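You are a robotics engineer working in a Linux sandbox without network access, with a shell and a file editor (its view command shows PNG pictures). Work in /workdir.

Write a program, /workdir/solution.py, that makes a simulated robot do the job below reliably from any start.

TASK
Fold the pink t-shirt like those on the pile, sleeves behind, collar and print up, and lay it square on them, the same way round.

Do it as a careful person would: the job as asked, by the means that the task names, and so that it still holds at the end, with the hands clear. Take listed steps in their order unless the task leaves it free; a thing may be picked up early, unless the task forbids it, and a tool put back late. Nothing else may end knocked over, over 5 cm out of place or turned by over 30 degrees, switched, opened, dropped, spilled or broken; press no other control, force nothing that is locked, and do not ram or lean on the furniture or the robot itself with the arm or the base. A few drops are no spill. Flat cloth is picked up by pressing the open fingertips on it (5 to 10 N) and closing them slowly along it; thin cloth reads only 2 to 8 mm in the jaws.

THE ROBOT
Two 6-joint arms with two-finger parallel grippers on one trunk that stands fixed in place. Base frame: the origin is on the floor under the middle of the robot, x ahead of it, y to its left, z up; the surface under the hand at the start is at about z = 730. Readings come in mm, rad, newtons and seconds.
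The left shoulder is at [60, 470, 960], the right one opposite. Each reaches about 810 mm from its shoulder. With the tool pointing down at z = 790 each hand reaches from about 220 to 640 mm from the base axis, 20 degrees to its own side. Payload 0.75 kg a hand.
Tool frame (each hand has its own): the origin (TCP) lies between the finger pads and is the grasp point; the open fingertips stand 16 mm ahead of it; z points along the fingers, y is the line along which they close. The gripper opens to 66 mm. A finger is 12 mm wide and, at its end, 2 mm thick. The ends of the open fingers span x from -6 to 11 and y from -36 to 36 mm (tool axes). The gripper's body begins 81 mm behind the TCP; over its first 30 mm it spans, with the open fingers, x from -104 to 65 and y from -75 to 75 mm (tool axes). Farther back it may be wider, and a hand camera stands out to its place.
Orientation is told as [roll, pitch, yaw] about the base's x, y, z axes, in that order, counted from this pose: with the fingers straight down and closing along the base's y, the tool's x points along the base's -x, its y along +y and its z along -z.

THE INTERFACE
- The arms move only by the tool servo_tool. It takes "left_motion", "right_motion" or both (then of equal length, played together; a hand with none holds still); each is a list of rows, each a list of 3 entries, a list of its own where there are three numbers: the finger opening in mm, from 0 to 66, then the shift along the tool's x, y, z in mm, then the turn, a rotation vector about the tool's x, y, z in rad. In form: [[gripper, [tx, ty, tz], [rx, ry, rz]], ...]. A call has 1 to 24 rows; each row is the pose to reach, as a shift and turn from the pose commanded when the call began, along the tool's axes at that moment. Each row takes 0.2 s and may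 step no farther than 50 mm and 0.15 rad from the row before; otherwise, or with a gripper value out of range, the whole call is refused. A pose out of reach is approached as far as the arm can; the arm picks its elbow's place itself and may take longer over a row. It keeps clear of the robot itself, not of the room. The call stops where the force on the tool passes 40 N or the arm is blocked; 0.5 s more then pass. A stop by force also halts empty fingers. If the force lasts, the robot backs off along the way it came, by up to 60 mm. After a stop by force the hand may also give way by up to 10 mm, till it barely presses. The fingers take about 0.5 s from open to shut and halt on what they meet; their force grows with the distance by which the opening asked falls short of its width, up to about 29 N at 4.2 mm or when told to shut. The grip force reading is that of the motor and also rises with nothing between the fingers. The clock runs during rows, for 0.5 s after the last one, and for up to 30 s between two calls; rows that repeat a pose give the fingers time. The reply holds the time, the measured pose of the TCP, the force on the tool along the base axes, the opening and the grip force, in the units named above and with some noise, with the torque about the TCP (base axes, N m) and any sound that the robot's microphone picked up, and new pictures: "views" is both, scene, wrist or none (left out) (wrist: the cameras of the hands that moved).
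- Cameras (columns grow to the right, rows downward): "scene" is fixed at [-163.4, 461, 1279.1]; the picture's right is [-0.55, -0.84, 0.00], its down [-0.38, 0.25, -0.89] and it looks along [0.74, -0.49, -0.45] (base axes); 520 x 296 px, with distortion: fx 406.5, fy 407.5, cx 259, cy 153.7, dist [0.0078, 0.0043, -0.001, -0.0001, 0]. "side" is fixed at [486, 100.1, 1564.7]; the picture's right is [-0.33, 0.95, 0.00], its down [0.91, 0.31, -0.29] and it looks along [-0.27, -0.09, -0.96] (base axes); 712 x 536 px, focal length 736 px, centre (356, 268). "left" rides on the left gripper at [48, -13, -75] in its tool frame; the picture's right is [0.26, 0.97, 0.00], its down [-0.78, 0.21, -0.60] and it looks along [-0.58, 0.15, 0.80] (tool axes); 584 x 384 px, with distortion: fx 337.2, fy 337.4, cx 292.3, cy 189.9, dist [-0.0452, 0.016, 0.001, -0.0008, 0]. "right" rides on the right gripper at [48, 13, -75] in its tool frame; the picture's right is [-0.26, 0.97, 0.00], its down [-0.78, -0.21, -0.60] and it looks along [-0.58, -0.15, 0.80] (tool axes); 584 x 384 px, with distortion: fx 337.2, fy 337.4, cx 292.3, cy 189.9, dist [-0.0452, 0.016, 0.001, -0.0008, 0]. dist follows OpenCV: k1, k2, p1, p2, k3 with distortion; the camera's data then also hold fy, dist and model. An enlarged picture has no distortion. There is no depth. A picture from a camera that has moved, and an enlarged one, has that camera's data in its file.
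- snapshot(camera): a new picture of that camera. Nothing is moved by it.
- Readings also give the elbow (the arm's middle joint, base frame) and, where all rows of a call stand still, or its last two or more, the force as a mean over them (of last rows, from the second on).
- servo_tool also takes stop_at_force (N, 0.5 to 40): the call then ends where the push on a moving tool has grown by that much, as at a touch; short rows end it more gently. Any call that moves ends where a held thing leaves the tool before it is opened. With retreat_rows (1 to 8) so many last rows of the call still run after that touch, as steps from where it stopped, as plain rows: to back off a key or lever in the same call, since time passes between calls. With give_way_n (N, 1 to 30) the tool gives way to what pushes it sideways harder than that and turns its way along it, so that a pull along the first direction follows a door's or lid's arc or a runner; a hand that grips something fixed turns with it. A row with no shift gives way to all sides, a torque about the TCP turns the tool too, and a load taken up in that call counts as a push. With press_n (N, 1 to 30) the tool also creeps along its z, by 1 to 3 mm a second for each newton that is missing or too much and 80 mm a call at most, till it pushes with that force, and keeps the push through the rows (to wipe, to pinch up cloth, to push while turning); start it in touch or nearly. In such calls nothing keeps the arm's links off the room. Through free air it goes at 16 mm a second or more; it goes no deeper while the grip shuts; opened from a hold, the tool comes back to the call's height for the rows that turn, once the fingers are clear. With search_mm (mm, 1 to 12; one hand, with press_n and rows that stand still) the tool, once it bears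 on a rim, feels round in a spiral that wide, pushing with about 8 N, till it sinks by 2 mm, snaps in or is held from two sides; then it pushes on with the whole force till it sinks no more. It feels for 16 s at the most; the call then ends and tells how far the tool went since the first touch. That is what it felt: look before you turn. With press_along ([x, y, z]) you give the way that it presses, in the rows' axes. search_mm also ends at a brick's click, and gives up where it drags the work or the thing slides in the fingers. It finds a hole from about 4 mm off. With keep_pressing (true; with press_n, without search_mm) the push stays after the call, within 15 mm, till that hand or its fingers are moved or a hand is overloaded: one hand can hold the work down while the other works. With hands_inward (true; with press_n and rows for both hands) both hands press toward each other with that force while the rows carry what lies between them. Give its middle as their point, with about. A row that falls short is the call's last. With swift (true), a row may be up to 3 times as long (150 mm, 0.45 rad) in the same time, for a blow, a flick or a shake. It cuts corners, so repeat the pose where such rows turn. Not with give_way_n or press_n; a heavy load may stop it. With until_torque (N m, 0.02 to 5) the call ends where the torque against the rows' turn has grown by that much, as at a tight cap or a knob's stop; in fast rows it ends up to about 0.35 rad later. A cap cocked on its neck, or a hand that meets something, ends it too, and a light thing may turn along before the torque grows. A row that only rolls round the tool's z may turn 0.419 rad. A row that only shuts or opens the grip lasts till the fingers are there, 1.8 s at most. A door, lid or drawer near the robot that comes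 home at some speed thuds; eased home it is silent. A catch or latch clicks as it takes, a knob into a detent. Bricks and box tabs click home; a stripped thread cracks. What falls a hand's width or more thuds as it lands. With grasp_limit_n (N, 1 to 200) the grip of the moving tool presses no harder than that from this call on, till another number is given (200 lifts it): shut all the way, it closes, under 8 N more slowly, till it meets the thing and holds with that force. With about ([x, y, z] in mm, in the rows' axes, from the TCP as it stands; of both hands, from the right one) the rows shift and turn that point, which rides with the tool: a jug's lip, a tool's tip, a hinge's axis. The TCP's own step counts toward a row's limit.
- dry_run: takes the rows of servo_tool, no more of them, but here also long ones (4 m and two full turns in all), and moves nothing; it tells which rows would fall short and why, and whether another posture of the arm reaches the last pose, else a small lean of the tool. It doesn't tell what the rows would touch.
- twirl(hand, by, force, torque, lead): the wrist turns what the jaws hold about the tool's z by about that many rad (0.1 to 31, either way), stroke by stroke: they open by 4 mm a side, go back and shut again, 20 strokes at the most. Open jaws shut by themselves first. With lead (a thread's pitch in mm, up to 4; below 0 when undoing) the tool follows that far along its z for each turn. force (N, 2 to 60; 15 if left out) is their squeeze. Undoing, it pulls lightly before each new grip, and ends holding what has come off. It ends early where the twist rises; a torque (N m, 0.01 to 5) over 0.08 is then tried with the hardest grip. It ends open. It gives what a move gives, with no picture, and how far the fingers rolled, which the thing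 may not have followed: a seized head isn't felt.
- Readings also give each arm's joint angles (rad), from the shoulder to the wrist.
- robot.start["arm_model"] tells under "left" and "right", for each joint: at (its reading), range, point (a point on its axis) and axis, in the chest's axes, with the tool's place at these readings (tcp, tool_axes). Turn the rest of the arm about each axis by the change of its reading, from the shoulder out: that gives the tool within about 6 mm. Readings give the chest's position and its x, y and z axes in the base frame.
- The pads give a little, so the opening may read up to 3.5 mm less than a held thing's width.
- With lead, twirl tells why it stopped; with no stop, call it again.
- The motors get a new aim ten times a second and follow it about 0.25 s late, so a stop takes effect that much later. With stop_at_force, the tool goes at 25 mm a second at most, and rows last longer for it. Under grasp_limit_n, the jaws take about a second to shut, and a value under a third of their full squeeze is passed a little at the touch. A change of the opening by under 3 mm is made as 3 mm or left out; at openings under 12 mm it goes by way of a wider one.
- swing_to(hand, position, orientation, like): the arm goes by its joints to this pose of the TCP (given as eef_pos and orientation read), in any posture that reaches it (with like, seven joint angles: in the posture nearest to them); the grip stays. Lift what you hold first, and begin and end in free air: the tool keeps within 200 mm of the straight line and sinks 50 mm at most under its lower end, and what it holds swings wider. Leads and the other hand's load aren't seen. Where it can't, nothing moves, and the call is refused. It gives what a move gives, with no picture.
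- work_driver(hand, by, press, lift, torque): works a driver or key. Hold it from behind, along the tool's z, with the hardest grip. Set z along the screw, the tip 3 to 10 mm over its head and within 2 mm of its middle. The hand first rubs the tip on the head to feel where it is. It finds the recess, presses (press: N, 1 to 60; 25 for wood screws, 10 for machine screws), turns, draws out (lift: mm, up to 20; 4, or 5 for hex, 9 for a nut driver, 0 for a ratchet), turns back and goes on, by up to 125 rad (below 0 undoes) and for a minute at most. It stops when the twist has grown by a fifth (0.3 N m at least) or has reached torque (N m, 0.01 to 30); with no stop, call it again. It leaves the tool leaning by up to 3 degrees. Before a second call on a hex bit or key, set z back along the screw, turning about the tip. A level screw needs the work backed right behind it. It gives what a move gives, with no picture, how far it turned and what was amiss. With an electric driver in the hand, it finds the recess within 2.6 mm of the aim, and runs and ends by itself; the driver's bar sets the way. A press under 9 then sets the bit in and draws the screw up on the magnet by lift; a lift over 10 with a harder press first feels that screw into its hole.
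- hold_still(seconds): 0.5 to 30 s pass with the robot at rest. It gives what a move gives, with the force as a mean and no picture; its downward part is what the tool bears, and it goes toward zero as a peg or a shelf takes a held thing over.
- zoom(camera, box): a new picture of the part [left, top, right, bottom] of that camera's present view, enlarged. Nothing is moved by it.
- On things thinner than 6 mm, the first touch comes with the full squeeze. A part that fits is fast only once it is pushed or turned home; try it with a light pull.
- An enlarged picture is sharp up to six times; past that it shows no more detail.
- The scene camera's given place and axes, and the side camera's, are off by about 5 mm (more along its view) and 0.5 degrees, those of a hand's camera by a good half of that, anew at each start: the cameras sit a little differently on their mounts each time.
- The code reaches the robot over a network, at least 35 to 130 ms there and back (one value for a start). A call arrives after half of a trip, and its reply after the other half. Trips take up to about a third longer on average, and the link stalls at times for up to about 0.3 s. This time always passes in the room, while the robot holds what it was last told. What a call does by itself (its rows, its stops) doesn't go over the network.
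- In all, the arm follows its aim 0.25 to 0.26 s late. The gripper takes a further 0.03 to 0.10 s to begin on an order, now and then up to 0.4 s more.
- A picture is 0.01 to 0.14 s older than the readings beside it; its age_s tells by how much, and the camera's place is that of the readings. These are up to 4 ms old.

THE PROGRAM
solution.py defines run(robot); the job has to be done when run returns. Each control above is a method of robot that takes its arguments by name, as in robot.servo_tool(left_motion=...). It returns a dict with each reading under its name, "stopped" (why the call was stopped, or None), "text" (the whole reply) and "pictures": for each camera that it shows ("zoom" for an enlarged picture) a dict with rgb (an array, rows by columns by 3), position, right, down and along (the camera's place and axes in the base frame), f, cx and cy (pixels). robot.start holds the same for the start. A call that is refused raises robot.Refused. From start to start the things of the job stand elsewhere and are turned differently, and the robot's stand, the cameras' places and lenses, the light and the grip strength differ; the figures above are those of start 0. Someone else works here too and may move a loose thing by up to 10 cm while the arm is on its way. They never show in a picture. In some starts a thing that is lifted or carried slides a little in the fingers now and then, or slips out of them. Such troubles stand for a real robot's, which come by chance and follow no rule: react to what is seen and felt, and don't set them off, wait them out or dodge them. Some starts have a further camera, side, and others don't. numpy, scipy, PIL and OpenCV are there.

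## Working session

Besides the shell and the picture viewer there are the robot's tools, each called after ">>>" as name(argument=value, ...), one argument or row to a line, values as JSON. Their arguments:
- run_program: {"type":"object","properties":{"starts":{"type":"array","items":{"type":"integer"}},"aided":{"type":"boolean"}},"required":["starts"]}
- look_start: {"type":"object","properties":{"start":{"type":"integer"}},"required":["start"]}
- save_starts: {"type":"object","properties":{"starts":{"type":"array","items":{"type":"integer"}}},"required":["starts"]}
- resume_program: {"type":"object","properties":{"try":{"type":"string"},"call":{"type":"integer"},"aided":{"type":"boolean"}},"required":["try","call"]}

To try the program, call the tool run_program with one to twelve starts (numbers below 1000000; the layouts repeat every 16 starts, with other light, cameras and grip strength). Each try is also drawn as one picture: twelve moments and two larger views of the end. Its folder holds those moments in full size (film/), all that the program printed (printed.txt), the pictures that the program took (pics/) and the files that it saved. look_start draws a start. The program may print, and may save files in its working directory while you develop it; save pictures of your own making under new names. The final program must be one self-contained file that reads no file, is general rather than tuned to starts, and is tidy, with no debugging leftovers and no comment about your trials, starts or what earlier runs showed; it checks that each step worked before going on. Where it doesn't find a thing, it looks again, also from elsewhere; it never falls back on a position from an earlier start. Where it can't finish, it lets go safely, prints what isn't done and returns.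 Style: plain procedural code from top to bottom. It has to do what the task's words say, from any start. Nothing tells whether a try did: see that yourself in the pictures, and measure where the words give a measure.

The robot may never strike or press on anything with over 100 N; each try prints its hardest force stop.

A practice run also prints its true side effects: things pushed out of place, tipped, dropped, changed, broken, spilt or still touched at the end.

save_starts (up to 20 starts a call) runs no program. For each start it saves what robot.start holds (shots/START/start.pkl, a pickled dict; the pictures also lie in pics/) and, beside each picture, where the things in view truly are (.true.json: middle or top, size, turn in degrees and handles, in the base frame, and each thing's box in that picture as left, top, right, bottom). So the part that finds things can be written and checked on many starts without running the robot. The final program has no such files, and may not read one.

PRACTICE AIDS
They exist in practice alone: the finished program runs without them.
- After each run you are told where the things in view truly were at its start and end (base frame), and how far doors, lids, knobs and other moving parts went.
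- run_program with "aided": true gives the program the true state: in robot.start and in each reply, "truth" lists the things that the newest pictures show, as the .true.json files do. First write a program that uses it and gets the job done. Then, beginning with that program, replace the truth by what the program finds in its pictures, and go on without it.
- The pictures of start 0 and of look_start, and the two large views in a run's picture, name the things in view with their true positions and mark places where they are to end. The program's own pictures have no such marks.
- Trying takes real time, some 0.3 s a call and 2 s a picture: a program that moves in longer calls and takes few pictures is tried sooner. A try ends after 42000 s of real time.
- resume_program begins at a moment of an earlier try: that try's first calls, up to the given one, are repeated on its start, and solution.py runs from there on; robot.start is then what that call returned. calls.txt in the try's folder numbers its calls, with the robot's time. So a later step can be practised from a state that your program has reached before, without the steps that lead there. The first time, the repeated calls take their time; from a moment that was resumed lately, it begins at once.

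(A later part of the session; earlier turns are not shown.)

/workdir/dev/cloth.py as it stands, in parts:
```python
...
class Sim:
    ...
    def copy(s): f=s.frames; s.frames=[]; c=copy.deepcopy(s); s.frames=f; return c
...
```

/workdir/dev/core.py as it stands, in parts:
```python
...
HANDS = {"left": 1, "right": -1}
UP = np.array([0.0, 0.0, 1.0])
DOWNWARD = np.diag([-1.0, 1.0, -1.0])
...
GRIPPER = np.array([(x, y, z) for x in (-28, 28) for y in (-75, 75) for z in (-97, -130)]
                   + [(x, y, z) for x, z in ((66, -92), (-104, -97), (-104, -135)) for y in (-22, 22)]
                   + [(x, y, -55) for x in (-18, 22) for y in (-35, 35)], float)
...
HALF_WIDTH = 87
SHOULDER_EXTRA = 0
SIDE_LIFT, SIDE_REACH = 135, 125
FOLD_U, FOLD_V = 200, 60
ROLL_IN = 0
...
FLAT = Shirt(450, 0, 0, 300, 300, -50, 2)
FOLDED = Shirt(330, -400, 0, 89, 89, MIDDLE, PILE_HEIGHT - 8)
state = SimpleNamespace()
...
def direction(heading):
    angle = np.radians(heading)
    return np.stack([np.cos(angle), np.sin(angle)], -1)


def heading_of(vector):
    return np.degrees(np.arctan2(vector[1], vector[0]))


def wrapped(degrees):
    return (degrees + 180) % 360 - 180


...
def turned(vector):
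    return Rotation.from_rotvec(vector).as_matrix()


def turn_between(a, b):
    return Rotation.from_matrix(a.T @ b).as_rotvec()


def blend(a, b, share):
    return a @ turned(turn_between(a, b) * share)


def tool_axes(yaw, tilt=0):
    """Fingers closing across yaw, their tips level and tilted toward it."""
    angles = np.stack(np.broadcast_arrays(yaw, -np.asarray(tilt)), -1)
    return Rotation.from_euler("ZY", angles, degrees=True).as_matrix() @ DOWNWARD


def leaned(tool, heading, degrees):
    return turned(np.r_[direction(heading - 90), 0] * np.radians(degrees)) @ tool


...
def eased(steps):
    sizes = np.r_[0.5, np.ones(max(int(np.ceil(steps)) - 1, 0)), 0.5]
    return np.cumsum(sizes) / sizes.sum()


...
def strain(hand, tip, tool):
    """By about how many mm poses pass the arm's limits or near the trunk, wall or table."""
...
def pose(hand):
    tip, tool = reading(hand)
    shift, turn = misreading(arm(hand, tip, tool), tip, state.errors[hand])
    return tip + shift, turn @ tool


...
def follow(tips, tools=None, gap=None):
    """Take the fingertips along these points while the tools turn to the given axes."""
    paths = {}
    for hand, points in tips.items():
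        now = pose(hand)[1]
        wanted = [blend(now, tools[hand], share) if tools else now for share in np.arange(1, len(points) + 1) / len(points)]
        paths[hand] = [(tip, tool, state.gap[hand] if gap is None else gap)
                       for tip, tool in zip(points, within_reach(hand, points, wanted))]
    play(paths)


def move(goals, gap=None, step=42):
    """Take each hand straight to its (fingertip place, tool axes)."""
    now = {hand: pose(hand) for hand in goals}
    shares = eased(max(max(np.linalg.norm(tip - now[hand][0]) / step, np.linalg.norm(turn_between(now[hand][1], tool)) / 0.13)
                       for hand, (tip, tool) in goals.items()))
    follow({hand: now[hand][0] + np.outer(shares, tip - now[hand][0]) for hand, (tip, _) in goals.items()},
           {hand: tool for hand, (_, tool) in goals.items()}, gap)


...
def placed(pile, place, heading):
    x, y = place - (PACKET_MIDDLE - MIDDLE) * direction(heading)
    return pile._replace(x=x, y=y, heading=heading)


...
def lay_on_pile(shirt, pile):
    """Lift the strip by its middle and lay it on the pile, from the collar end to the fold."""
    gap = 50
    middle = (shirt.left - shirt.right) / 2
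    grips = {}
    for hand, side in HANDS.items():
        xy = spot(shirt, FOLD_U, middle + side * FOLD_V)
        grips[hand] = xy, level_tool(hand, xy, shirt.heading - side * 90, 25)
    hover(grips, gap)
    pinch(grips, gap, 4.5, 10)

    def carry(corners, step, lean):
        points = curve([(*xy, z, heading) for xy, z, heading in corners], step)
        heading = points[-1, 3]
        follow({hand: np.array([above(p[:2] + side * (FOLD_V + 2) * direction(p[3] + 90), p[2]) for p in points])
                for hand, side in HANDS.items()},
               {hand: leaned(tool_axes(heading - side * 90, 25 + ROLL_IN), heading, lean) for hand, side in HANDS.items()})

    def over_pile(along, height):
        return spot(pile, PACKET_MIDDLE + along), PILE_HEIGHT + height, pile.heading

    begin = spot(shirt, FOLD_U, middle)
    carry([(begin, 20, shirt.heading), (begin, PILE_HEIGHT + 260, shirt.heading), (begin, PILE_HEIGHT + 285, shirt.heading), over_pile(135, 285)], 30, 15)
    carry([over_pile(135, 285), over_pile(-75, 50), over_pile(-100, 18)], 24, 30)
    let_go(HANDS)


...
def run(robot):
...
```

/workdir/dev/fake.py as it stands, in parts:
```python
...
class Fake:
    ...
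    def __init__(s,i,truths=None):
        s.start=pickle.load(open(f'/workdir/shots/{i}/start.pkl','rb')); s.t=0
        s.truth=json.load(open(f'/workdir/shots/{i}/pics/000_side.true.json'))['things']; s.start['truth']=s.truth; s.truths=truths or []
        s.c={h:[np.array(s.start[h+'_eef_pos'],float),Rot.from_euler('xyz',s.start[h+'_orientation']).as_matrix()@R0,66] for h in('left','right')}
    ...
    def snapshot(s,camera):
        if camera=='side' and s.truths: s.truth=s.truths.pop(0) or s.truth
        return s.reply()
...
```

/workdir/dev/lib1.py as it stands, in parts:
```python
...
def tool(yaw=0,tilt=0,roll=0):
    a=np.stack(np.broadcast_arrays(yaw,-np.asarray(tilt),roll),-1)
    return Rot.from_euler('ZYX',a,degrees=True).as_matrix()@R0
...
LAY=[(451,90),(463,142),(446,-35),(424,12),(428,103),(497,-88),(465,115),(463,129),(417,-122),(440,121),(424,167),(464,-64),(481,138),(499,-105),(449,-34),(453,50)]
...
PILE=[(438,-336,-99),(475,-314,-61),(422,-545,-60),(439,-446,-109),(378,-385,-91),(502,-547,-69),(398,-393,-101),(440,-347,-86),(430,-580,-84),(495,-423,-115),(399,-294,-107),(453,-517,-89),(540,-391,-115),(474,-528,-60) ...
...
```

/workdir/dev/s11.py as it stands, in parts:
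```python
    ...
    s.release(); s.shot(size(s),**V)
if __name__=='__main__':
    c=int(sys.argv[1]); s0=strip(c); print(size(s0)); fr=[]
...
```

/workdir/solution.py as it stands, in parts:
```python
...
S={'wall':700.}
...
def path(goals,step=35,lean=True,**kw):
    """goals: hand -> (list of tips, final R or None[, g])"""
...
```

```bash
cd /workdir/dev; sed -n 300,460p core.py
```

```text
        play({hand: [(above(xy, height + clearance), tool, gap)] * 2 for hand, (xy, tool) in grips.items()})


def let_go(hands, gap=24):
    set_fingers(hands, [gap] * 2)
    shift_by({hand: 30 * UP - 40 * pose(hand)[1][:, 2] for hand in hands})


# ---------------------------------------------------------------- seeing

def describe(camera, picture):
    """Sort a picture's pixels into pink, green and those that the robot hides."""
    lens = np.array([[picture["f"], 0, picture["cx"]], [0, picture.get("fy", picture["f"]), picture["cy"]], [0, 0, 1]])
    rgb = cv2.undistort(np.array(picture["rgb"], np.uint8), lens, np.array(picture.get("dist", [0] * 5), float))
    rgb = cv2.GaussianBlur(rgb.astype(np.float32), (0, 0), 0.8) + 4
    red, yellow, light = np.log(rgb[..., 0] / rgb[..., 1]), np.log(rgb[..., 1] / rgb[..., 2]), rgb.max(2)
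    white = np.percentile(light, 90)
    grey = (np.hypot(red, yellow) < 0.16) & (light > 0.7 * white)
    if grey.mean() > 0.02:
        red, yellow = red - np.median(red[grey]), yellow - np.median(yellow[grey])
    hidden = light < 0.42 * white
    colours = {"pink": (red - 1.3 * np.maximum(yellow - 0.04, 0) > 0.13) & (yellow > -0.1) & ~hidden,
               "green": (red < -0.1) & (abs(yellow - 0.04) < 0.12) & ~hidden}
    colours["either"] = colours["pink"] | colours["green"]
    view = SimpleNamespace(camera=camera, lens=lens, colours=colours, hidden=hidden, position=np.array(picture["position"], float),
                           axes=np.array([picture["right"], picture["down"], picture["along"]], float).T)
    if camera in HANDS:
        view.tip, view.tool = reading(camera)
        view.joints = arm(camera, view.tip, view.tool)
    return view


def take_views(cameras):
    views = []
    for camera in cameras:
        state.reply = state.robot.snapshot(camera=camera)
        views.append(describe(camera, state.reply["pictures"][camera]))
    return views


def camera_place(view, errors):
    errors = errors[view.camera]
    axes = view.axes @ turned(errors[3:6])
    if view.camera not in HANDS:
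        return view.position + errors[:3], axes
    shift, turn = misreading(view.joints, view.tip, errors)
    return view.tip + shift + turn @ (view.position + view.tool @ errors[:3] - view.tip), turn @ axes


def edge_rays(view, colour):
    """Rays, in the camera's axes, through the free edges of the large patches of a colour."""
    mask = cv2.morphologyEx(view.colours[colour].astype(np.uint8), cv2.MORPH_CLOSE, np.ones((3, 3), np.uint8))
    contours = [c[:, 0] for c in cv2.findContours(mask, cv2.RETR_EXTERNAL, cv2.CHAIN_APPROX_NONE)[0] if cv2.contourArea(c) > 300]
    pixels = np.vstack(contours + [np.zeros((0, 2), int)])
    solid = ndimage.binary_opening(view.hidden, np.ones((7, 7)))
    unsure = ndimage.binary_dilation(solid, np.ones((9, 9)), border_value=1)
    pixels = pixels[~unsure[pixels[:, 1], pixels[:, 0]]][::5]
    return np.c_[pixels, np.ones(len(pixels))] @ np.linalg.inv(view.lens).T


def landing(view, rays, height, errors):
    """Where rays meet the level of the cloth, and how uncertain that is."""
    position, axes = camera_place(view, errors)
    rays = rays @ axes.T
    drop = np.maximum(-rays[:, 2], 0.05)
    depth = (position[2] - TABLE - height) / drop
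    slant = np.hypot(rays[:, 0], rays[:, 1]) / drop
    return position[:2] + rays[:, :2] * depth[:, None], 1 + depth / view.lens[0, 0] * (1 + slant) / 2 + min(height, 6) * slant / 2


def evidence(views, colour, height):
    """A map of the table: above 0 where the colour is seen, below 0 where something else is."""
    total = np.zeros(GRID.shape[:2], np.float32)
    for view in views:
        position, axes = camera_place(view, state.errors)
        offset = above(GRID, height) - position
        pixel = offset @ axes @ view.lens.T
        pixel = np.where(pixel[..., 2:] > 1, pixel[..., :2] / np.maximum(pixel[..., 2:], 1), -9).astype(np.float32)
        votes = np.where(view.hidden, 0, 2.0 * view.colours[colour] - 1).astype(np.float32)
        total += cv2.remap(votes, pixel, None, cv2.INTER_LINEAR) * offset[..., 2] ** 2 / (offset ** 2).sum(-1)
    return total


def zones(shirt, points, margin):
    """Which points lie on the plain cloth, on the print, and in a band round the shirt."""
    distance = outside(shirt, points)
    from_print = np.linalg.norm(points - spot(shirt, PRINT_U), axis=-1) - PRINT_RADIUS
    return (distance < -margin) & (from_print > margin), from_print < -margin, (distance > margin) & (distance < margin + 35)


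def search(views, colour, shirt, spread):
    """The place and heading, within spread of the shirt's, at which its shape fits best."""
    seen = np.clip(evidence(views, colour, shirt.height), -1, 1)
    seen = cv2.copyMakeBorder(seen, 64, 64, 64, 64, cv2.BORDER_CONSTANT)
    points = np.stack(np.meshgrid(*[np.arange(-64, 65) * CELL] * 2, indexing="ij"), -1)
    best = (-np.inf, shirt)
    for heading in shirt.heading + np.arange(-spread, spread + 1, 3):
        cloth, _, band = zones(shirt._replace(x=0, y=0, heading=heading), points, 0)
        score = cv2.matchTemplate(seen, cloth.astype(np.float32) - band.astype(np.float32), cv2.TM_CCORR)
        x, y = GRID[np.unravel_index(score.argmax(), score.shape)]
        if score.max() > best[0]:
            best = (score.max(), shirt._replace(x=x, y=y, heading=wrapped(heading)))
    return best[1]


def refine(views, colour, shirt, free=()):
    """Fit the shirt's place, heading and the named free edges to the edges in the views."""
    points, noise = map(np.concatenate, zip(*[landing(view, edge_rays(view, colour), shirt.height, state.errors) for view in views]))
    names = ("x", "y", "heading") + tuple(free)
    begin = values = np.array([getattr(shirt, name) for name in names], float)

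    def misfit(values):
        return np.r_[outside(shirt._replace(**dict(zip(names, values))), points) / noise, (values - begin) / 30]

    for scale in (5, 2, 1):
        values = optimize.least_squares(misfit, values, loss="cauchy", f_scale=scale, max_nfev=25).x
    return shirt._replace(**dict(zip(names, values)))


def agreement(views, colour, shirt, margin=12):
    """The share of the shirt that is in view, and the share of it and round it that looks wrong."""
    seen = evidence(views, colour, shirt.height)
    cloth, _, band = zones(shirt, GRID, margin)
    wrong = (cloth & (seen < -0.2)).sum() + (band & (seen > 0.2)).sum()
    in_view = (cloth & (abs(seen) > 0.2)).sum()
    return in_view / max(cloth.sum(), 1), wrong / (in_view + 50)


def view_pose(hand, xy, yaw, height, tilt=-15):
    """A pose from which the hand's camera sees xy between the fingertips."""
    tilts, rolls = (grid.ravel() for grid in np.meshgrid(np.arange(-40, 41, 5), np.arange(-40, 41, 5)))
    tools = Rotation.from_euler("ZYX", np.c_[np.full(len(tilts), yaw), -tilts, rolls], degrees=True).as_matrix() @ DOWNWARD
    sight = tools @ [-0.38, 0.14 * HANDS[hand], 0.91]
    tips = above(xy, 0) + sight * ((height + 90) / np.minimum(sight[:, 2], -0.3))[:, None] - tools @ [48, -13 * HANDS[hand], -91]
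    best = np.argmin(strain(hand, tips, tools) ** 2 + ((tilts - tilt) / 20) ** 2 + (rolls / 20) ** 2)
    return tips[best], tools[best]


def look_at(places, height=340, turn=0, tilt=-12):
    """Move the hands to where their cameras see these places, and take pictures."""
    goals = {hand: view_pose(hand, xy, -HANDS[hand] * (90 - turn), height, tilt) for hand, xy in places.items()}
    if len(goals) == 2:
        crowding = max(260 - (goals["left"][0][1] - goals["right"][0][1]), 0)
        goals = {hand: (tip + [0, HANDS[hand] * crowding / 2, 0], tool) for hand, (tip, tool) in goals.items()}
    move(goals, OPEN)
    return take_views(places)


def calibrate(views, shirt):
    """Fit the errors of the cameras and arms, and the flat shirt's place, to its outline in all views."""
    likely = {camera: np.r_[CAMERA_ERRORS, ARM_ERRORS] if camera in HANDS else 1.5 * CAMERA_ERRORS for camera in state.errors}
    cuts = np.cumsum([3] + [len(sizes) for sizes in likely.values()])
    rays = [edge_rays(view, "pink")[::2] for view in views]

    def unpack(values):
        place, *parts = np.split(values, cuts[:-1])
        moved = shirt._replace(x=shirt.x + 30 * place[0], y=shirt.y + 30 * place[1], heading=shirt.heading + 5 * place[2])
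        return moved, {camera: part * sizes for (camera, sizes), part in zip(likely.items(), parts)}

    def misfit(values, scale):
        moved, errors = unpack(values)
```

```bash
cd /workdir; ls runs; ls runs/011_start1 runs/011_start1/pics | head -60; cat runs/011_start1/calls.txt | head -30; nproc; free -g
```

```text
003_start2
004_start2
004_start3
005_start9
006_start14
006_start2
006_start3
006_start4
007_start14
007_start2
008_start0
008_start1
008_start11
008_start13
008_start14
008_start15
008_start2
008_start3
008_start4
008_start5
008_start6
008_start7
009_start0
009_start14
009_start15
009_start2
009_start3
009_start4
010_start11
010_start12
010_start13
010_start14
010_start15
010_start2
010_start3
010_start4
010_start5
010_start6
010_start8
010_start9
011_start0
011_start12
011_start4
011_start6
011_start7
011_start9
2
               total        used        free      shared  buff/cache   available
Mem:               3           0           3           0           0           3
Swap:              0           0           0ls: cannot access 'runs/011_start1': No such file or directory
ls: cannot access 'runs/011_start1/pics': No such file or directory
cat: runs/011_start1/calls.txt: No such file or directory
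```

```bash
cd /workdir; sed -n 460,475p dev/core.py; ls runs/011_start0 runs/011_start0/pics | head -60; head -20 runs/011_start0/calls.txt; cat dev/e7.py; sed -n 1,124p dev/lib1.py
```

```text
        moved, errors = unpack(values)
        points, noise = map(np.concatenate, zip(*[landing(view, ray, shirt.height, errors) for view, ray in zip(views, rays)]))
        miss = outside(moved, points) / noise / scale
        return np.r_[np.sign(miss) * np.sqrt(np.log1p(miss ** 2)) * min(scale, 2), values]

    values = np.zeros(cuts[-1])
    for scale in (15, 5, 2, 1):
        values = optimize.least_squares(misfit, values, args=(scale,), max_nfev=12, ftol=1e-3).x
    shirt, state.errors = unpack(values)
    return shirt


def survey():
    """Find the flat shirt; looking at it from several sides also tells how the arms misread."""
    views = take_views(state.errors)
    for _ in range(3):
runs/011_start0:
calls.txt
film
film.png
log.json
pics
printed.txt
solution.py

runs/011_start0/pics:
000_left.json
000_left.png
000_right.json
000_right.png
000_scene.json
000_scene.png
000_side.json
000_side.png
002_left.json
002_left.png
004_left.json
004_left.png
005_right.json
005_right.png
008_left.json
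008_left.png
009_right.json
009_right.png
011_left.json
011_left.png
012_right.json
012_right.png
014_left.json
014_left.png
015_right.json
015_right.png
018_left.json
018_left.png
019_right.json
019_right.png
021_left.json
021_left.png
023_left.json
023_left.png
024_right.json
024_right.png
027_left.json
027_left.png
028_right.json
028_right.png
030_left.json
030_left.png
034_right.json
034_right.png
041_right.json
041_right.png
043_right.json
043_right.png
046_right.json
046_right.png
1 1.6 s servo_tool
2 1.7 s snapshot
3 3.7 s servo_tool
4 3.7 s snapshot
5 3.8 s snapshot
6 5.8 s servo_tool
7 5.8 s snapshot
8 5.9 s snapshot
9 7.8 s servo_tool
10 7.8 s snapshot
11 7.9 s snapshot
12 9.5 s servo_tool
13 9.5 s snapshot
14 9.6 s snapshot
15 11.6 s servo_tool
16 11.6 s snapshot
17 11.7 s snapshot
18 14.5 s servo_tool
19 14.6 s snapshot
20 16.4 s servo_tool
def underfold(sg,edge,V,va=103,op=44):
    t=pink(); a,b=[np.array(t['own_corners'][k][:2]) for k in((0,3) if sg>0 else(1,2))]
    yaw=heading(b-a)-sg*heading((347,85.5)); eu,ev=E(yaw),E(yaw+90)
    o=(a+b)/2-173.5*eu-sg*209*ev; at=lambda u,v:o+u*eu+v*ev; inw=-sg*ev
    U={'left':398,'right':20}; A={h:at(u,sg*va) for h,u in U.items()}
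    pinch3({h:(A[h],level_pose(h,P3(A[h],-20),yaw,0,wy=2)[0]) for h in U},op,shift={h:inw for h in U})
    A={h:A[h]+inw*op/2 for h in U}
    B=A if edge is None else {h:np.array([edge,u-225.]) for h,u in U.items()}
    D,H,lean,shape=V; down={0:[(D-15,H-45),(D*.45,48),(12,16)],1:[(D-35,H-28),(D*.3,62),(8,22)]}[shape]
    for part,way in enumerate(([(0,-10),(0,30),(D*.3,H*.75),(D*.8,H+3),(D,H)],[(D,H)]+down+[(-6,10)])):
        Q,f=smooth(way,28); rows={}
        for h in U:
            sp=eu*(3 if h=='left' else -3)
            P=np.array([P3(A[h]+(B[h]-A[h])*(x**2 if part else 0)+inw*d+sp,z+4) for (d,z),x in zip(Q,f)])
            R1=leaned(tool(yaw if edge is None else 90),inw,lean) if part else tool(yaw)
            rows[h]=list(zip(P,lean_path(h,P,np.array([blend(S[h]['R'],R1,x) for x in f])),[0]*len(P)))
        play(rows)
        if not part: snap('scene','right')
    brief('down'); ends={h:tip(h)[:2] for h in U}
    hold(SH,[22]*2); go(step=25,**{h:(S[h]['p']-S[h]['R'][:,2]*40+UP*30,) for h in SH}); look('side')
    return ends
def halffold(near,far,pile,v=72,uf=214,op=50):
    m={h:(near[h]+far[h])/2 for h in SH}; eu=unit(m['left']-m['right']); yaw=heading(eu); ev=E(yaw+90)
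    c=(m['left']+m['right'])/2+eu*(uf-209)
    go(left=([300,120,850],tool(0,25)),right=([450,-150,850],tool(0,10))); snap('left','right','scene')
    pinch3({'left':(c+v*ev,tool(yaw-90,25)),'right':(c-v*ev,tool(yaw-90,14))},op,z=12)
    psi=max(pile[2]+90,-18); c1=np.array([425,max(-50,pile[1]+290)])
    def seq(W,lean):
        rows={}
        for h,sg in(('left',1),('right',-1)):
            P=np.array([P3(w[:2]+sg*(v+2)*E(w[3]+90),w[2]) for w in W])
            R1=leaned(tool(W[-1][3]-90,25 if sg>0 else 0),E(psi),lean)
            rows[h]=list(zip(P,lean_path(h,P,np.array([blend(S[h]['R'],R1,x) for x in np.linspace(0,1,len(P)+1)[1:]])),[0]*len(P)))
        play(rows)
    seq(smooth([(*c,-10,yaw),(*c,240,yaw)],30)[0],0); snap('scene','side')
    seq(np.linspace((*c,240,yaw),(*(c1+120*E(psi)),240,psi),16)[1:],0); snap('scene')
    seq(smooth([(*(c1+d*E(psi)),z,psi) for d,z in((120,240),(110,200),(45,115),(-35,48),(-95,22))],28)[0],25); brief('laid')
    hold(['left'],[24]*2); go(step=25,left=(S['left']['p']-S['left']['R'][:,2]*60+UP*20,)); go(left=([300,400,950],tool(-20))); look()
def tow(pile,v=72,z=80):
    psi=pile[2]+90; H=np.array(pile[:2])-92*E(psi)-v*E(psi+90); p=S['right']['p']
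    go(step=25,right=([P3(p[:2]+unit(H-p[:2])*30,z),P3(H+unit(p[:2]-H)*150,z)],)); snap('scene','side','right')
    go(step=25,right=([P3(H+unit(p[:2]-H)*30,z),P3(H,64)],)); correct({'right':P3(H,60)}); brief('towed')
    hold(['right'],[24]*2); go(step=25,right=(S['right']['p']-S['right']['R'][:,2]*50+UP*30,))
    go(right=([pile[0]-130,pile[1],1020],tool(0,-15),66)); snap('right'); look()
def run(robot):
    init(robot); S['wall']=pink()['neck'][0]+50; L=layout()
    V={2:(125,150,0,0),3:(125,150,25,0),4:(105,150,25,0),14:(105,150,0,0),5:(125,150,25,1),15:(125,150,0,1),12:(140,160,25,0),11:(140,145,25,1),6:(115,165,25,0),8:(115,140,25,0),9:(115,150,20,0),13:(115,150,15,1)}[L]; print('V',V)
    xc=min(pink()['centre'][0]-22,450); rotate90(xc,10)
    near=underfold(1,320,V); far=underfold(-1,None,V); halffold(near,far,PILE[L]); tow(PILE[L])
import math, time
import numpy as np, cv2
from scipy.spatial.transform import Rotation as Rot
R0=np.diag([-1.,1.,-1.])
SH={'left':np.array([60,470,960.]),'right':np.array([60,-470,960.])}
UP=np.array([0,0,1.])
TZ=730.
S={'wall':700.}
BODY=np.array([(x,y,z) for x in(-28,28) for y in(-75,75) for z in(-97,-130)]+[(x,y,z) for x,z in((66,-92),(-104,-97),(-104,-135)) for y in(-22,22)]+[(x,y,-55) for x in(-18,22) for y in(-35,35)],float)
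class Halt(Exception): pass
def tool(yaw=0,tilt=0,roll=0):
    a=np.stack(np.broadcast_arrays(yaw,-np.asarray(tilt),roll),-1)
    return Rot.from_euler('ZYX',a,degrees=True).as_matrix()@R0
def dot(a,b): return (a*b).sum(-1)
def strains(h,tip,R):
    z=R[...,2]; w=tip-216*z-SH[h]; r=np.hypot(w[...,0],w[...,1]); d=np.hypot(r,w[...,2]); c=np.minimum(d,604)
    e=np.arctan2(r,w[...,2]); a=e-np.arccos(np.clip((306**2+c*c-300**2)/(612*c),-1,1)); b=e+np.arccos(np.clip((300**2+c*c-306**2)/(600*c),-1,1))
    rad=w*[1,1,0]/r[...,None]; f=rad*np.sin(b)[...,None]+UP*np.cos(b)[...,None]; side=np.cross(UP,rad)
    n=np.cross(f,z); q6=np.arctan2(np.linalg.norm(n,axis=-1),dot(f,z)); q5=np.arctan2(dot(np.cross(side,n),f),dot(side,n)); q7=np.arctan2(dot(n,R[...,0]),dot(n,R[...,1]))
    B=np.asarray(tip)[...,None,:]+np.einsum('...ij,kj->...ki',R,BODY)
    v=[d-590,(a-1.38)*400,(0.3-q6)*200,(q6-2.1)*200,(abs(q5)-1.9)*100,(abs(q7)-2.85)*200,np.minimum(192-B[...,0],848-B[...,2]).max(-1),B[...,0].max(-1)-S['wall'],TZ+15-B[...,2].min(-1)]
    return np.maximum(np.stack(v,-1),0)
def strain(h,tip,R): return strains(h,tip,R).max(-1)
def level_pose(h,tip,yaw,tilt=0,wy=1.):
    Y,T=[a.ravel() for a in np.meshgrid(np.arange(-60,61,3),np.arange(-51,52,3))]
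    R=tool(yaw+Y,T); s=strain(h,np.asarray(tip,float),R); k=np.argmin(s*s+(wy*Y/30)**2+((T-tilt)/30)**2)
    return R[k],(Y[k],T[k],round(s[k],1))
LEAN=np.radians(np.stack(np.meshgrid(np.arange(-65,66,5),np.arange(-65,66,5),0,indexing='ij'),-1).reshape(-1,3))
LEANR=Rot.from_rotvec(LEAN).as_matrix(); LEAND=((LEAN[:,None]-LEAN[None])**2).sum(-1)
def lean_path(h,P,W):
    cost=np.where((LEAN**2).sum(1)<1e-9,0,1e9); back=[]
    for p,w in zip(P,W):
        c=cost[None]+LEAND*12; back.append(c.argmin(1)); cost=c.min(1)+(LEAN**2).sum(1)+strain(h,p,LEANR@w)**2/4
    k=[cost.argmin()]
    for b in back[:0:-1]: k.append(b[k[-1]])
    L=LEAN[k[::-1]].copy()
    if len(L)>2: L[1:-1]=(L[:-2]+2*L[1:-1]+L[2:])/4
    R=Rot.from_rotvec(L).as_matrix()@W; s=strains(h,P,R)
    if s.max()>4: print('   strain',h,np.round(s.max(0)),'at',np.round(P[s.max(1).argmax()]))
    return R
def ori(rpy): return Rot.from_euler('xyz',rpy).as_matrix()@R0
def note(r): S['r']=r; return r
def rot(h): return ori(S['r'][h+'_orientation'])
def tip(h): return np.array(S['r'][h+'_eef_pos'],float)+16*rot(h)[:,2]
def force(h): return np.array(S['r'][h+'_ft_force'],float)
def init(robot):
    S['robot']=robot; note(robot.start); S['t0']=time.time()
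    for h in SH:
        w=S['r'][h+'_grip_width']; S[h]=dict(p=tip(h),R=rot(h),g=min(66,w) if w>12 else 0)
def extra(r): return [l for l in r['text'].split('\n') if not l.startswith(('time_s','left_','right_','chest','left joints','right joints'))]
def show(tag):
    r=S['r']; s=f"[{tag}] t={r['time_s']:.1f} real={time.time()-S['t0']:.0f}"
    for h in SH: s+=f" | {h[0]} {np.round(tip(h))} c{np.round(S[h]['p']-tip(h))} F{np.round(force(h))} w{r[h+'_grip_width']}/{r[h+'_gripper_force']}"
    print(s.replace('. ',' ').replace('.]',']').replace('  ',' '))
def turn(A,B): return Rot.from_matrix(A.T@B).as_rotvec()
def blend(A,B,f): return A@Rot.from_rotvec(turn(A,B)*f).as_matrix()
def play(paths,views='none',**kw):
    """paths: hand -> list of (tip,R,g)"""
    out={h:[] for h in paths}; last={h:(S[h]['p'],S[h]['R'],S[h]['g']) for h in paths}
    for row in zip(*paths.values()):
        row=dict(zip(paths,row))
        m=int(np.ceil(max(max(np.linalg.norm(row[h][0]-last[h][0])/46,np.linalg.norm(turn(last[h][1],row[h][1]))/.145,1) for h in row)))
        for h,(p,R,g) in row.items():
            out[h]+=[(last[h][0]+(p-last[h][0])*k/m,blend(last[h][1],R,k/m),g) for k in range(1,m+1)]
        last=row
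    n=len(next(iter(out.values()))); size=int(np.ceil(n/np.ceil(n/24)))
    for a in range(0,n,size):
        args={}
        for h,path in out.items():
            c=S[h]
            args[h+'_motion']=[[float(g),(c['R'].T@(p-16*R[:,2]-c['p']+16*c['R'][:,2])).tolist(),turn(c['R'],R).tolist()] for p,R,g in path[a:a+size]]
        r=note(S['robot'].servo_tool(views=views if a+size>=n else 'none',**args,**kw))
        if extra(r): print('   TEXT',extra(r))
        for h,path in out.items():
            p,R,g=path[a:a+size][-1]; S[h]=dict(p=np.array(p,float),R=R,g=g)
            if 'press_n' in kw: S[h]['p']=np.r_[p[:2],tip(h)[2]-13] if 'press_along' in kw else p+R[:,2]*((tip(h)-p)@R[:,2]+13)
        if r['stopped'] or 'out of reach' in r['text'] or any(np.linalg.norm(S[h]['p']-tip(h))>40 for h in out):
            show('HALT')
            for h in out: S[h]['p']=tip(h); S[h]['R']=rot(h)
            raise Halt()
    return r
def path(goals,step=35,lean=True,**kw):
    """goals: hand -> (list of tips, final R or None[, g])"""
    pts={h:np.vstack([S[h]['p'],np.atleast_2d(np.array(g[0],float))]) for h,g in goals.items()}
    seg=np.max([np.linalg.norm(np.diff(p,axis=0),axis=1) for p in pts.values()],0)+1e-6; s=np.r_[0,np.cumsum(seg)]
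    Rs={h:(S[h]['R'] if len(g)<2 or g[1] is None else g[1]) for h,g in goals.items()}
    n=int(np.ceil(max(s[-1]/step,max(np.linalg.norm(turn(S[h]['R'],Rs[h])) for h in goals)/.14,1)))
    if n>3: d=np.r_[.5,np.ones(n-1),.5]; f=np.cumsum(d)/d.sum()
    else: f=np.arange(1,n+1)/n
    out={}
    for h,g in goals.items():
        P=np.stack([np.interp(f*s[-1],s,pts[h][:,k]) for k in range(3)],1); W=np.array([blend(S[h]['R'],Rs[h],x) for x in f])
        out[h]=list(zip(P,lean_path(h,P,W) if lean else W,[g[2] if len(g)>2 else S[h]['g']]*len(P)))
    return play(out,**kw)
def go(step=40,lean=True,**goals): return path(goals,step,lean)
def correct(targets,gain=(.8,.8,1)):
    go(lean=False,**{h:(S[h]['p']+(np.array(t)-tip(h))*gain,) for h,t in targets.items()})
def snap(*cams): return [S['robot'].snapshot(camera=c)['pictures'][c] for c in cams]
def pink():
    return [t for t in S['r']['truth'] if 'pink' in t['name']][0]
def pshirt():
    for t in S['r'].get('truth') or []:
        if 'pink' in t['name']: print('    TRUE',{k:(np.array(v).astype(int).tolist() if k!='lies_open' else v) for k,v in t.items() if k in('centre','own_corners','neck','top_z','lies_open')})
def look(*cams):
    for c in cams or('scene','side'): note(dict(S['r'],truth=S['robot'].snapshot(camera=c).get('truth') or S['r'].get('truth')))
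    pshirt()
def frame():
    t=pink(); a,b=np.array(t['own_corners'][0][:2]),np.array(t['own_corners'][1][:2])
    o=(a+b)/2; ev=(a-b)/np.linalg.norm(a-b); eu=np.array([ev[1],-ev[0]])
    return o,eu,ev
def P3(xy,z=0): return np.array([xy[0],xy[1],TZ+z],float)
def approach(gr,opening,z=0):
    go(**{h:(P3(p,z+70),R,opening) for h,(p,R) in gr.items()})
    go(step=25,lean=False,**{h:(P3(p,z+25),R,opening) for h,(p,R) in gr.items()})
    correct({h:P3(p,z+12) for h,(p,R) in gr.items()}); show('near')
def hold(hs,gs,**kw): return play({h:[(S[h]['p'],S[h]['R'],g) for g in gs] for h in hs},**kw)
def pinch(gr,opening=24,press=6,z=0):
    approach(gr,opening,z)
    hold(gr,[opening]*3+[opening*.66,opening*.33,0,0],press_n=press); show('shut')
def let_go(hs,opening=30,up=60):
    hold(hs,[opening]*2)
    go(step=25,**{h:(S[h]['p']+UP*up,) for h in hs})
def park():
    go(left=([300,430,950],tool(-10)),right=([300,-430,950],tool(10)))
```

```bash
cd /workdir/dev; cat > fk.py <<'EOF'
"""kinematic check of core.py with the vision replaced by the expected places"""
import sys,json,pickle,inspect,numpy as np,importlib
import core
from core import *
from lib1 import LAY,PILE
np.set_printoptions(precision=0,suppress=True,linewidth=200)
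BODY=np.vstack([GRIPPER,[[0,0,0],[0,0,-180],[0,0,-216]]])
class Fake:
    class Refused(Exception): pass
    def __init__(s,i):
        s.start=pickle.load(open(f'/workdir/shots/{i}/start.pkl','rb')); s.t=0; s.log={}
        s.c={h:[np.array(s.start[h+'_eef_pos'],float),Rotation.from_euler('xyz',s.start[h+'_orientation']).as_matrix()@DOWNWARD,66] for h in HANDS}
        s.track=[]
    def reply(s):
        r=dict(time_s=s.t,stopped=None,text='time_s',pictures={c:None for c in('left','right','side','scene')})
        for h,(p,R,g) in s.c.items():
            r.update({h+'_eef_pos':p.copy(),h+'_orientation':Rotation.from_matrix(R@DOWNWARD).as_euler('xyz'),h+'_grip_width':max(g,5),h+'_gripper_force':25,h+'_ft_force':[0,0,0]})
        return r
    def servo_tool(s,views=None,**k):
        names=[f.function for f in inspect.stack(0)][1:]; names=names[:names.index('run')][::-1]; tag='.'.join(names[:2])
        L=s.log.setdefault(tag,dict(t=0,left=0,right=0,gap=999,calls=0)); n=max(len(k.get(h+'_motion') or []) for h in HANDS); assert n<=24
        poses={}
        for h in s.c:
            rows=k.get(h+'_motion'); p,R,g=s.c[h]
            if not rows: poses[h]=[(p+16*R[:,2],R)]*n; continue
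            a,b=np.zeros(3),Rotation.identity(); poses[h]=[]
            for g,t,w in rows:
                assert np.linalg.norm(t-a)<=50.01 and (b.inv()*Rotation.from_rotvec(w)).magnitude()<=.1501,(tag,t,a,w); a,b=np.array(t),Rotation.from_rotvec(w)
                Q=R@b.as_matrix(); poses[h].append((p+R@a+16*Q[:,2],Q)); st=float(strain(h,*poses[h][-1]))
                if st>L[h]: L[h]=st; L[h+'at']=poses[h][-1][0]
            s.c[h]=[p+R@a,R@b.as_matrix(),g]
            if 'press_n' in k: p,R,g=s.c[h]; z=772 if 'pile' in tag and 'lay' not in tag else 733; p+=R[:,2]*((z-p[2]-16*R[2,2])/R[2,2])
        for (p,R),(q,Q) in zip(poses['left'],poses['right']):
            A,B=p+BODY@R.T,q+BODY@Q.T; L['gap']=min(L['gap'],np.linalg.norm(A[:,None]-B,axis=-1).min()); s.track.append((tag,p,R,q,Q))
        s.t+=.2*n+.6; L['t']+=.2*n+.6; L['calls']+=1; return s.reply()
def check(i,verbose=False):
    tr=[t for t in json.load(open(f'../shots/{i}/pics/000_side.true.json'))['things'] if 'pink' in t['name']][0]
    a,b=np.array(tr['own_corners'][0][:2]),np.array(tr['own_corners'][1][:2]); hd=heading_of(a-b)-90; c=(a+b)/2+225*direction(hd)
    flat=FLAT._replace(x=c[0],y=c[1],heading=hd); home=placed(FOLDED,np.array(PILE[i][:2],float),PILE[i][2]+90)
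    core.take_views=lambda cams:[]
    first={'pink':[flat]*99,'green':[home]*2}
    core.search=lambda views,colour,shirt,spread:(flat if shirt.left>200 and shirt.heading<45 else shirt) if colour=='pink' else (home if shirt is FOLDED or spread>100 else shirt)
    core.calibrate=lambda v,s:s; core.refine=lambda v,c,s,free=():s; core.agreement=lambda *a:(1,0)
    core.max=lambda *a,**k:__builtins__.max(*a,**k) if len(a)>1 or k else __builtins__.max(list(a[0]) or [0])
    r=Fake(i)
    try: core.run(r)
    except Trouble as e: print('TROUBLE',e)
    print(i,'t %.0f'%r.t,'calls',sum(L['calls'] for L in r.log.values()))
    for tag,L in r.log.items():
        if verbose or L['left']>6 or L['right']>6 or L['gap']<45: print('   ',tag,'t%.0f'%L['t'],'gap %.0f'%L['gap'],*[f"{h} {L[h]:.0f} {L[h+'at']}" for h in HANDS if L[h]>3])
    return r
if __name__=='__main__':
    for i in map(int,sys.argv[1:]): check(i,len(sys.argv)==2)
EOF
sed -i 's/        state.reply = state.robot.snapshot(camera=camera)/        state.reply = {**state.reply, **state.robot.snapshot(camera=camera)}/' core.py
time python fk.py 0
```

```text
0 t 127 calls 67
    survey.look_at t6 gap 77
    find_pile.find t2 gap 104
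    slide_shirt.hover t6 gap 32
    slide_shirt.descend t4 gap 85
    slide_shirt.set_fingers t2 gap 85
    slide_shirt.shift_by t2 gap 83
    slide_shirt.find t6 gap 32
    fold_side.hover t5 gap 41
    fold_side.pinch t14 gap 170
    fold_side.follow t9 gap 176
    fold_side.let_go t5 gap 176
    fold_side.find t4 gap 33
    find.look_at t4 gap 17
    draw_pile.hover t2 gap 336
    draw_pile.descend t2 gap 387
    draw_pile.set_fingers t1 gap 395
    draw_pile.carry_along t3 gap 256
    draw_pile.shift_by t1 gap 198
    draw_pile.find t2 gap 155
    lay_on_pile.hover t3 gap 9
    lay_on_pile.pinch t7 gap 4
    lay_on_pile.carry t8 gap 13
    lay_on_pile.let_go t2 gap 26
    park.move t3 gap 96
    put_pile_back.push_pile t14 gap 275
    put_pile_back.find t7 gap 442 right 53 [ 393. -230.  850.]
real	0m4.037s
user	0m3.952s
sys	0m0.132s
```

```bash
cd /workdir/dev; sed -i 's/crowding = max(260 -/crowding = max(310 -/; s/level_tool(hand, xy, shirt.heading - side \* 90, 25)/level_tool(hand, xy, shirt.heading - side * 90, 30)/; s/side \* 90, 25 + ROLL_IN)/side * 90, 30 + ROLL_IN)/' core.py; time python fk.py $(seq 0 15)
```

```text
0 t 127 calls 67
    lay_on_pile.hover t3 gap 36
    lay_on_pile.pinch t7 gap 17
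    lay_on_pile.carry t8 gap 27
    lay_on_pile.let_go t2 gap 27
    put_pile_back.find t7 gap 442 right 53 [ 393. -230.  850.]
1 t 126 calls 66
    lay_on_pile.hover t3 gap 36
    lay_on_pile.pinch t7 gap 17
    lay_on_pile.carry t8 gap 27
    lay_on_pile.let_go t2 gap 27
2 t 131 calls 66
    lay_on_pile.hover t3 gap 36
    lay_on_pile.pinch t7 gap 17
    lay_on_pile.carry t8 gap 27
    lay_on_pile.let_go t2 gap 27
3 t 129 calls 67
    lay_on_pile.hover t3 gap 36
    lay_on_pile.pinch t7 gap 17
    lay_on_pile.carry t8 gap 27
    lay_on_pile.let_go t2 gap 27
    put_pile_back.push_pile t16 gap 303 right 54 [314. -35. 799.]
    put_pile_back.find t6 gap 549 right 58 [ 419. -358.  874.]
4 t 127 calls 67
    slide_shirt.find t5 gap 24
    lay_on_pile.hover t3 gap 36
    lay_on_pile.pinch t7 gap 17
    lay_on_pile.carry t8 gap 27
    lay_on_pile.let_go t2 gap 27
    put_pile_back.find t7 gap 513 right 53 [ 362. -300.  867.]
5 t 134 calls 68
    lay_on_pile.hover t3 gap 36
    lay_on_pile.pinch t7 gap 17
    lay_on_pile.carry t8 gap 27
    lay_on_pile.let_go t2 gap 27
6 t 127 calls 67
    lay_on_pile.hover t3 gap 36
    lay_on_pile.pinch t7 gap 17
    lay_on_pile.carry t8 gap 27
    lay_on_pile.let_go t2 gap 27
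    put_pile_back.find t7 gap 504 right 58 [ 386. -309.  871.]
7 t 125 calls 67
    lay_on_pile.hover t3 gap 36
    lay_on_pile.pinch t7 gap 17
    lay_on_pile.carry t8 gap 27
    lay_on_pile.let_go t2 gap 27
8 t 134 calls 69
    lay_on_pile.hover t3 gap 36
    lay_on_pile.pinch t7 gap 17
    lay_on_pile.carry t8 gap 27
    lay_on_pile.let_go t2 gap 27
9 t 143 calls 74
    slide_shirt.find t6 gap 44
    lay_on_pile.hover t3 gap 36
    lay_on_pile.pinch t7 gap 17
    lay_on_pile.carry t8 gap 27
    lay_on_pile.let_go t2 gap 27
    put_pile_back.find t10 gap 490 right 58 [ 409. -269.  843.]
10 t 128 calls 67
    lay_on_pile.hover t3 gap 36
    lay_on_pile.pinch t7 gap 17
    lay_on_pile.carry t8 gap 27
    lay_on_pile.let_go t2 gap 27
    put_pile_back.find t7 gap 410 right 58 [ 383. -190.  853.]
11 t 130 calls 67
    lay_on_pile.hover t3 gap 36
    lay_on_pile.pinch t7 gap 17
    lay_on_pile.carry t8 gap 27
    lay_on_pile.let_go t2 gap 27
12 t 135 calls 72
    lay_on_pile.hover t3 gap 36
    lay_on_pile.pinch t7 gap 17
    lay_on_pile.carry t8 gap 27
    lay_on_pile.let_go t2 gap 27
    put_pile_back.push_pile t21 gap 275 right 18 [ 260. -260.  741.]
13 t 131 calls 66
    lay_on_pile.hover t3 gap 36
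    lay_on_pile.pinch t7 gap 17
    lay_on_pile.carry t8 gap 27
    lay_on_pile.let_go t2 gap 27
14 t 131 calls 67
    lay_on_pile.hover t3 gap 36
    lay_on_pile.pinch t7 gap 17
    lay_on_pile.carry t8 gap 27
    lay_on_pile.let_go t2 gap 27
    put_pile_back.push_pile t16 gap 300 right 58 [339. -35. 799.]
    put_pile_back.find t7 gap 564 right 55 [ 376. -370.  869.]
15 t 129 calls 66
    lay_on_pile.hover t3 gap 36
    lay_on_pile.pinch t7 gap 17
    lay_on_pile.carry t8 gap 27
    lay_on_pile.let_go t2 gap 27
real	0m47.710s
user	0m47.695s
sys	0m0.161s
```

```bash
cd /workdir/dev; python - <<'EOF'
s=open('core.py').read()
old=s[s.index('def blend(a, b, share):'):s.index('def tool_axes(')]
s=s.replace(old,'')
s=s.replace('''def leaned(tool, heading, degrees):''','''def lean_and_yaw(hand, tool):
    """A tool's lean from upright, and its yaw counted from the middle of the wrist's range."""
    axis = np.cross(-UP, tool[:, 2])
    lean = axis * np.arccos(np.clip(-tool[2, 2], -1, 1)) / (np.linalg.norm(axis) + 1e-9)
    middle = -30 * HANDS[hand]
    return np.r_[lean, np.radians(middle + wrapped(heading_of(-turned(-lean) @ tool[:, 0]) - middle))]


def leaned(tool, heading, degrees):''')
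s=s.replace('''        now = pose(hand)[1]
        wanted = [blend(now, tools[hand], share) if tools else now for share in np.arange(1, len(points) + 1) / len(points)]
''','''        now = pose(hand)[1]
        turns = np.linspace(lean_and_yaw(hand, now), lean_and_yaw(hand, tools[hand] if tools else now), len(points) + 1)[1:]
        wanted = turned(turns[:, :3]) @ tool_axes(np.degrees(turns[:, 3]))
''')
s=s.replace('''    shares = eased(max(max(np.linalg.norm(tip - now[hand][0]) / step, np.linalg.norm(turn_between(now[hand][1], tool)) / 0.13)
''','''    shares = eased(max(max(np.linalg.norm(tip - now[hand][0]) / step,
                           np.linalg.norm(lean_and_yaw(hand, tool) - lean_and_yaw(hand, now[hand][1])) / 0.135)
''')
open('core.py','w').write(s)
EOF
sed -i "s/or L\['gap'\]<45/or (L['gap']<45 and 'lay' not in tag)/" fk.py; python fk.py $(seq 0 15); cat e8.py
```

```text
0 t 126 calls 67
1 t 126 calls 66
2 t 130 calls 66
3 t 128 calls 67
4 t 126 calls 67
    slide_shirt.find t5 gap 29
5 t 133 calls 68
6 t 126 calls 67
7 t 124 calls 66
8 t 133 calls 68
9 t 143 calls 74
10 t 127 calls 67
11 t 130 calls 67
12 t 135 calls 72
    put_pile_back.push_pile t21 gap 275 right 18 [ 260. -260.  741.]
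13 t 130 calls 66
14 t 129 calls 67
15 t 128 calls 66
import json
def pile_truth(tag):
    r=S['robot'].snapshot(camera='right'); out=[]
    for t in r.get('truth') or []:
        if 'folded' in t['name']: out.append((t['name'][7],t))
    if 'seen' not in S: S['seen']=1; print(out[0][1])
    print(tag,[(n,[round(x) for x in t['centre'][:2]],t.get('turn',t.get('yaw'))) for n,t in out])
def run(robot):
    init(robot); S['wall']=pink()['neck'][0]+50; L=layout(); c=np.array(pink()['centre'][:2]); log=[]
    rs=np.random.RandomState(L)
    for k in range(10):
        goals={}
        for h,sg in(('left',1),('right',-1)):
            for _ in range(500):
                yaw=[0,30,60,90,90,45,-20,-60,-90,0][k]*(1 if k<6 else -sg*-1)+rs.uniform(-8,8); R=tool(yaw,rs.uniform(-35,20),rs.uniform(-20,20)); z=rs.uniform(170,380)
                d=R@np.array([-.36,.1*sg,.93]); aim=c+rs.uniform(-130,130,2); p=P3(aim,0)-d*(z+80)/-d[2]-R@[48,-13*sg,-91]
                if sg*p[1]>130 and p[0]>230 and strain(h,p,R)<1: goals[h]=(p,R); break
        if not goals: continue
        try: go(step=46,**goals)
        except Halt: continue
        for h in goals:
            p=snap(h)[0]; r=S['r']; log.append(dict(h=h,q=list(map(float,r[h+'_joint angles'])),p=list(map(float,r[h+'_eef_pos'])),o=list(map(float,r[h+'_orientation'])),pos=list(map(float,p['position']))))
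    json.dump(log,open('log.json','w')); park()
    x,y,a=PILE[L]; a+=90; P=np.array([x,y],float)
    def view(P): go(right=([P[0]-60,P[1],1010],tool(0,-15),66))
    view(P); pile_truth('start')
    if L in(4,9,0):
        n={4:3,9:6,0:10}[L]
        approach({'right':(P,tool(a))},66,z=42); hold(['right'],[66]*3,press_n=n); brief('pressed')
        p,R=S['right']['p'],S['right']['R']
        play({'right':[(p+np.array([0,-70,0])*f,R,66) for f in np.arange(1,7)/6]},press_n=n); brief('slid'); pile_truth('slid')
        p=S['right']['p']
        play({'right':[(p,tool(a+25*f),66) for f in np.arange(1,7)/6]},press_n=n); pile_truth('turned')
        p=S['right']['p']
        play({'right':[(p+np.array([-40,90,0])*f,tool(a+25-25*f),66) for f in np.arange(1,7)/6]},press_n=n); brief('slid'); pile_truth('back')
        go(right=(S['right']['p']+UP*80,)); view(P); pile_truth('end')
    else:
        ob,turn_={6:(0,0),12:(-30,0),7:(0,-20)}[L]
        n=E(a-90); d=E(a-90+ob); s=P-d*95/np.cos(np.radians(ob)); R=tool(a-90,25)
        approach({'right':(s-n*25,R)},66); brief('down'); p=S['right']['p']
        go(step=15,lean=False,right=(p+np.r_[n*25,0],)); pile_truth('touch'); p=S['right']['p']
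        play({'right':[(p+np.r_[E(a-90+ob+turn_*f/2-turn_)*110*f,0],tool(a-90+turn_*f,25),66) for f in np.arange(1,9)/8]}); brief('pushed'); pile_truth('pushed')
        go(right=([S['right']['p']-np.r_[n*20,0],S['right']['p']-np.r_[n*20,-90]],)); view(P); pile_truth('end')
```

```bash
cd /workdir/dev; cat > tail.py <<'EOF'


# ================= DEV =================
import traceback, time
LAY=[(451,90),(463,142),(446,-35),(424,12),(428,103),(497,-88),(465,115),(463,129),(417,-122),(440,121),(424,167),(464,-64),(481,138),(499,-105),(449,-34),(453,50)]
_log=open('log.txt','w')
def LOG(*a): print('%5.1f'%state.reply['time_s'],*a,file=_log,flush=True)
def fmt(x):
    if isinstance(x,Shirt): return 'S(%s)'%','.join('%.0f'%v for v in x)
    if isinstance(x,np.ndarray) and x.size<16: return str(np.round(x).astype(int).tolist()).replace(' ','')
    if isinstance(x,(float,np.floating)): return '%.2f'%x
    if isinstance(x,(tuple,list)): return '('+','.join(fmt(v) for v in x[:6] if not isinstance(v,SimpleNamespace))+')'
    if isinstance(x,dict): return '{'+','.join(k[0]+fmt(v[0] if isinstance(v,tuple) else v) for k,v in x.items())+'}'
    return str(x)[:20]
def hands_txt(): return ' '.join(f"{h[0]}{fmt(pose(h)[0])}w{state.reply[h+'_grip_width']}/{state.reply[h+'_gripper_force']:.0f}F{fmt(np.array(state.reply[h+'_ft_force']))}" for h in HANDS)
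def side(tag):
    try: r=state.robot.snapshot(camera='side')
    except Exception: r=state.robot.snapshot(camera='scene')
    for t in r.get('truth') or []:
        if 'pink' in t['name']: LOG('  TRUE',tag,fmt(np.array(t['own_corners']+[t['neck']])),fmt(np.array(t['centre'])),int(t['top_z']))
        elif 'folded' in t['name'] and 'green' in t['name']: LOG('  TRUE green',fmt(np.array(t['centre'])),t.get('turn',t.get('yaw')))
def wrap(name,before=None,after=None,args=True):
    f=globals()[name]
    def g(*a,**k):
        if before: before(*a,**k)
        r=f(*a,**k)
        LOG(name,fmt(a) if args else '','->',fmt(r))
        if after: after(*a,**k)
        return r
    globals()[name]=g
class Spy:
    def __init__(s,r): s.r=r; s.start=r.start; s.Refused=r.Refused
    def __getattr__(s,n): return getattr(s.r,n)
    def servo_tool(s,**k):
        r=s.r.servo_tool(**k); state.reply=r
        ex=[l for l in r['text'].split('\n') if not l.startswith(('time_s','left_','right_','chest','left joints','right joints'))]
        LOG('    .',max(len(k.get(h+'_motion') or []) for h in HANDS),'P' if 'press_n' in k else '',hands_txt(),*([r['stopped'],ex] if ex or r['stopped'] else []))
        return r
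def layout(robot):
    for t in robot.start.get('truth') or []:
        if 'pink' in t['name']: return int(np.argmin(np.linalg.norm(np.array(LAY)-t['centre'][:2],axis=1)))
    return -1
_run=run
def run(robot):
    L=layout(robot); state.reply=robot.start
    V=VARIANTS.get(L,{}); globals().update(V); print('L',L,V)
    for n in('agreement','search','refine','calibrate'): wrap(n)
    for n in('survey','find_pile','slide_shirt','fold_side','draw_pile','lay_on_pile','push_pile','put_pile_back'): wrap(n,after=lambda *a,n=n,**k:side(n))
    wrap('pinch'); wrap('let_go',before=lambda *a,**k:FILM and state.reply['left_eef_pos'][2]>765 and [side('held'),state.robot.snapshot(camera='scene')])
    for f in EXTRA: f()
    try: _run(Spy(robot))
    except Exception as e: traceback.print_exc(file=_log); print('ERR',repr(e))
    LOG('errors',*[fmt(np.r_[e[:3],np.degrees(e[3:6]),e[6:9],np.degrees(e[9:])]) for e in state.errors.values()])
    print('t',state.reply['time_s'])
FILM=True; EXTRA=[]; VARIANTS={}
EOF
cat > v1.py <<'EOF'
VARIANTS={0:{},1:dict(FOLD_V=72),2:dict(SIDE_LIFT=150),3:dict(HALF_WIDTH=92),4:dict(SHOULDER_EXTRA=-10),5:dict(ROLL_IN=20),
 6:dict(FOLD_V=72,SHOULDER_EXTRA=-10),7:dict(SIDE_LIFT=115),8:dict(HALF_WIDTH=92,SIDE_LIFT=150),9:{},12:dict(ROLL_IN=20,SHOULDER_EXTRA=-10),14:dict(FOLD_U=190)}
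EOF
cat core.py tail.py v1.py > ../solution.py; python -c "
import sys; sys.path.insert(0,'/workdir'); import solution; print('ok')"
```

```text
ok
```

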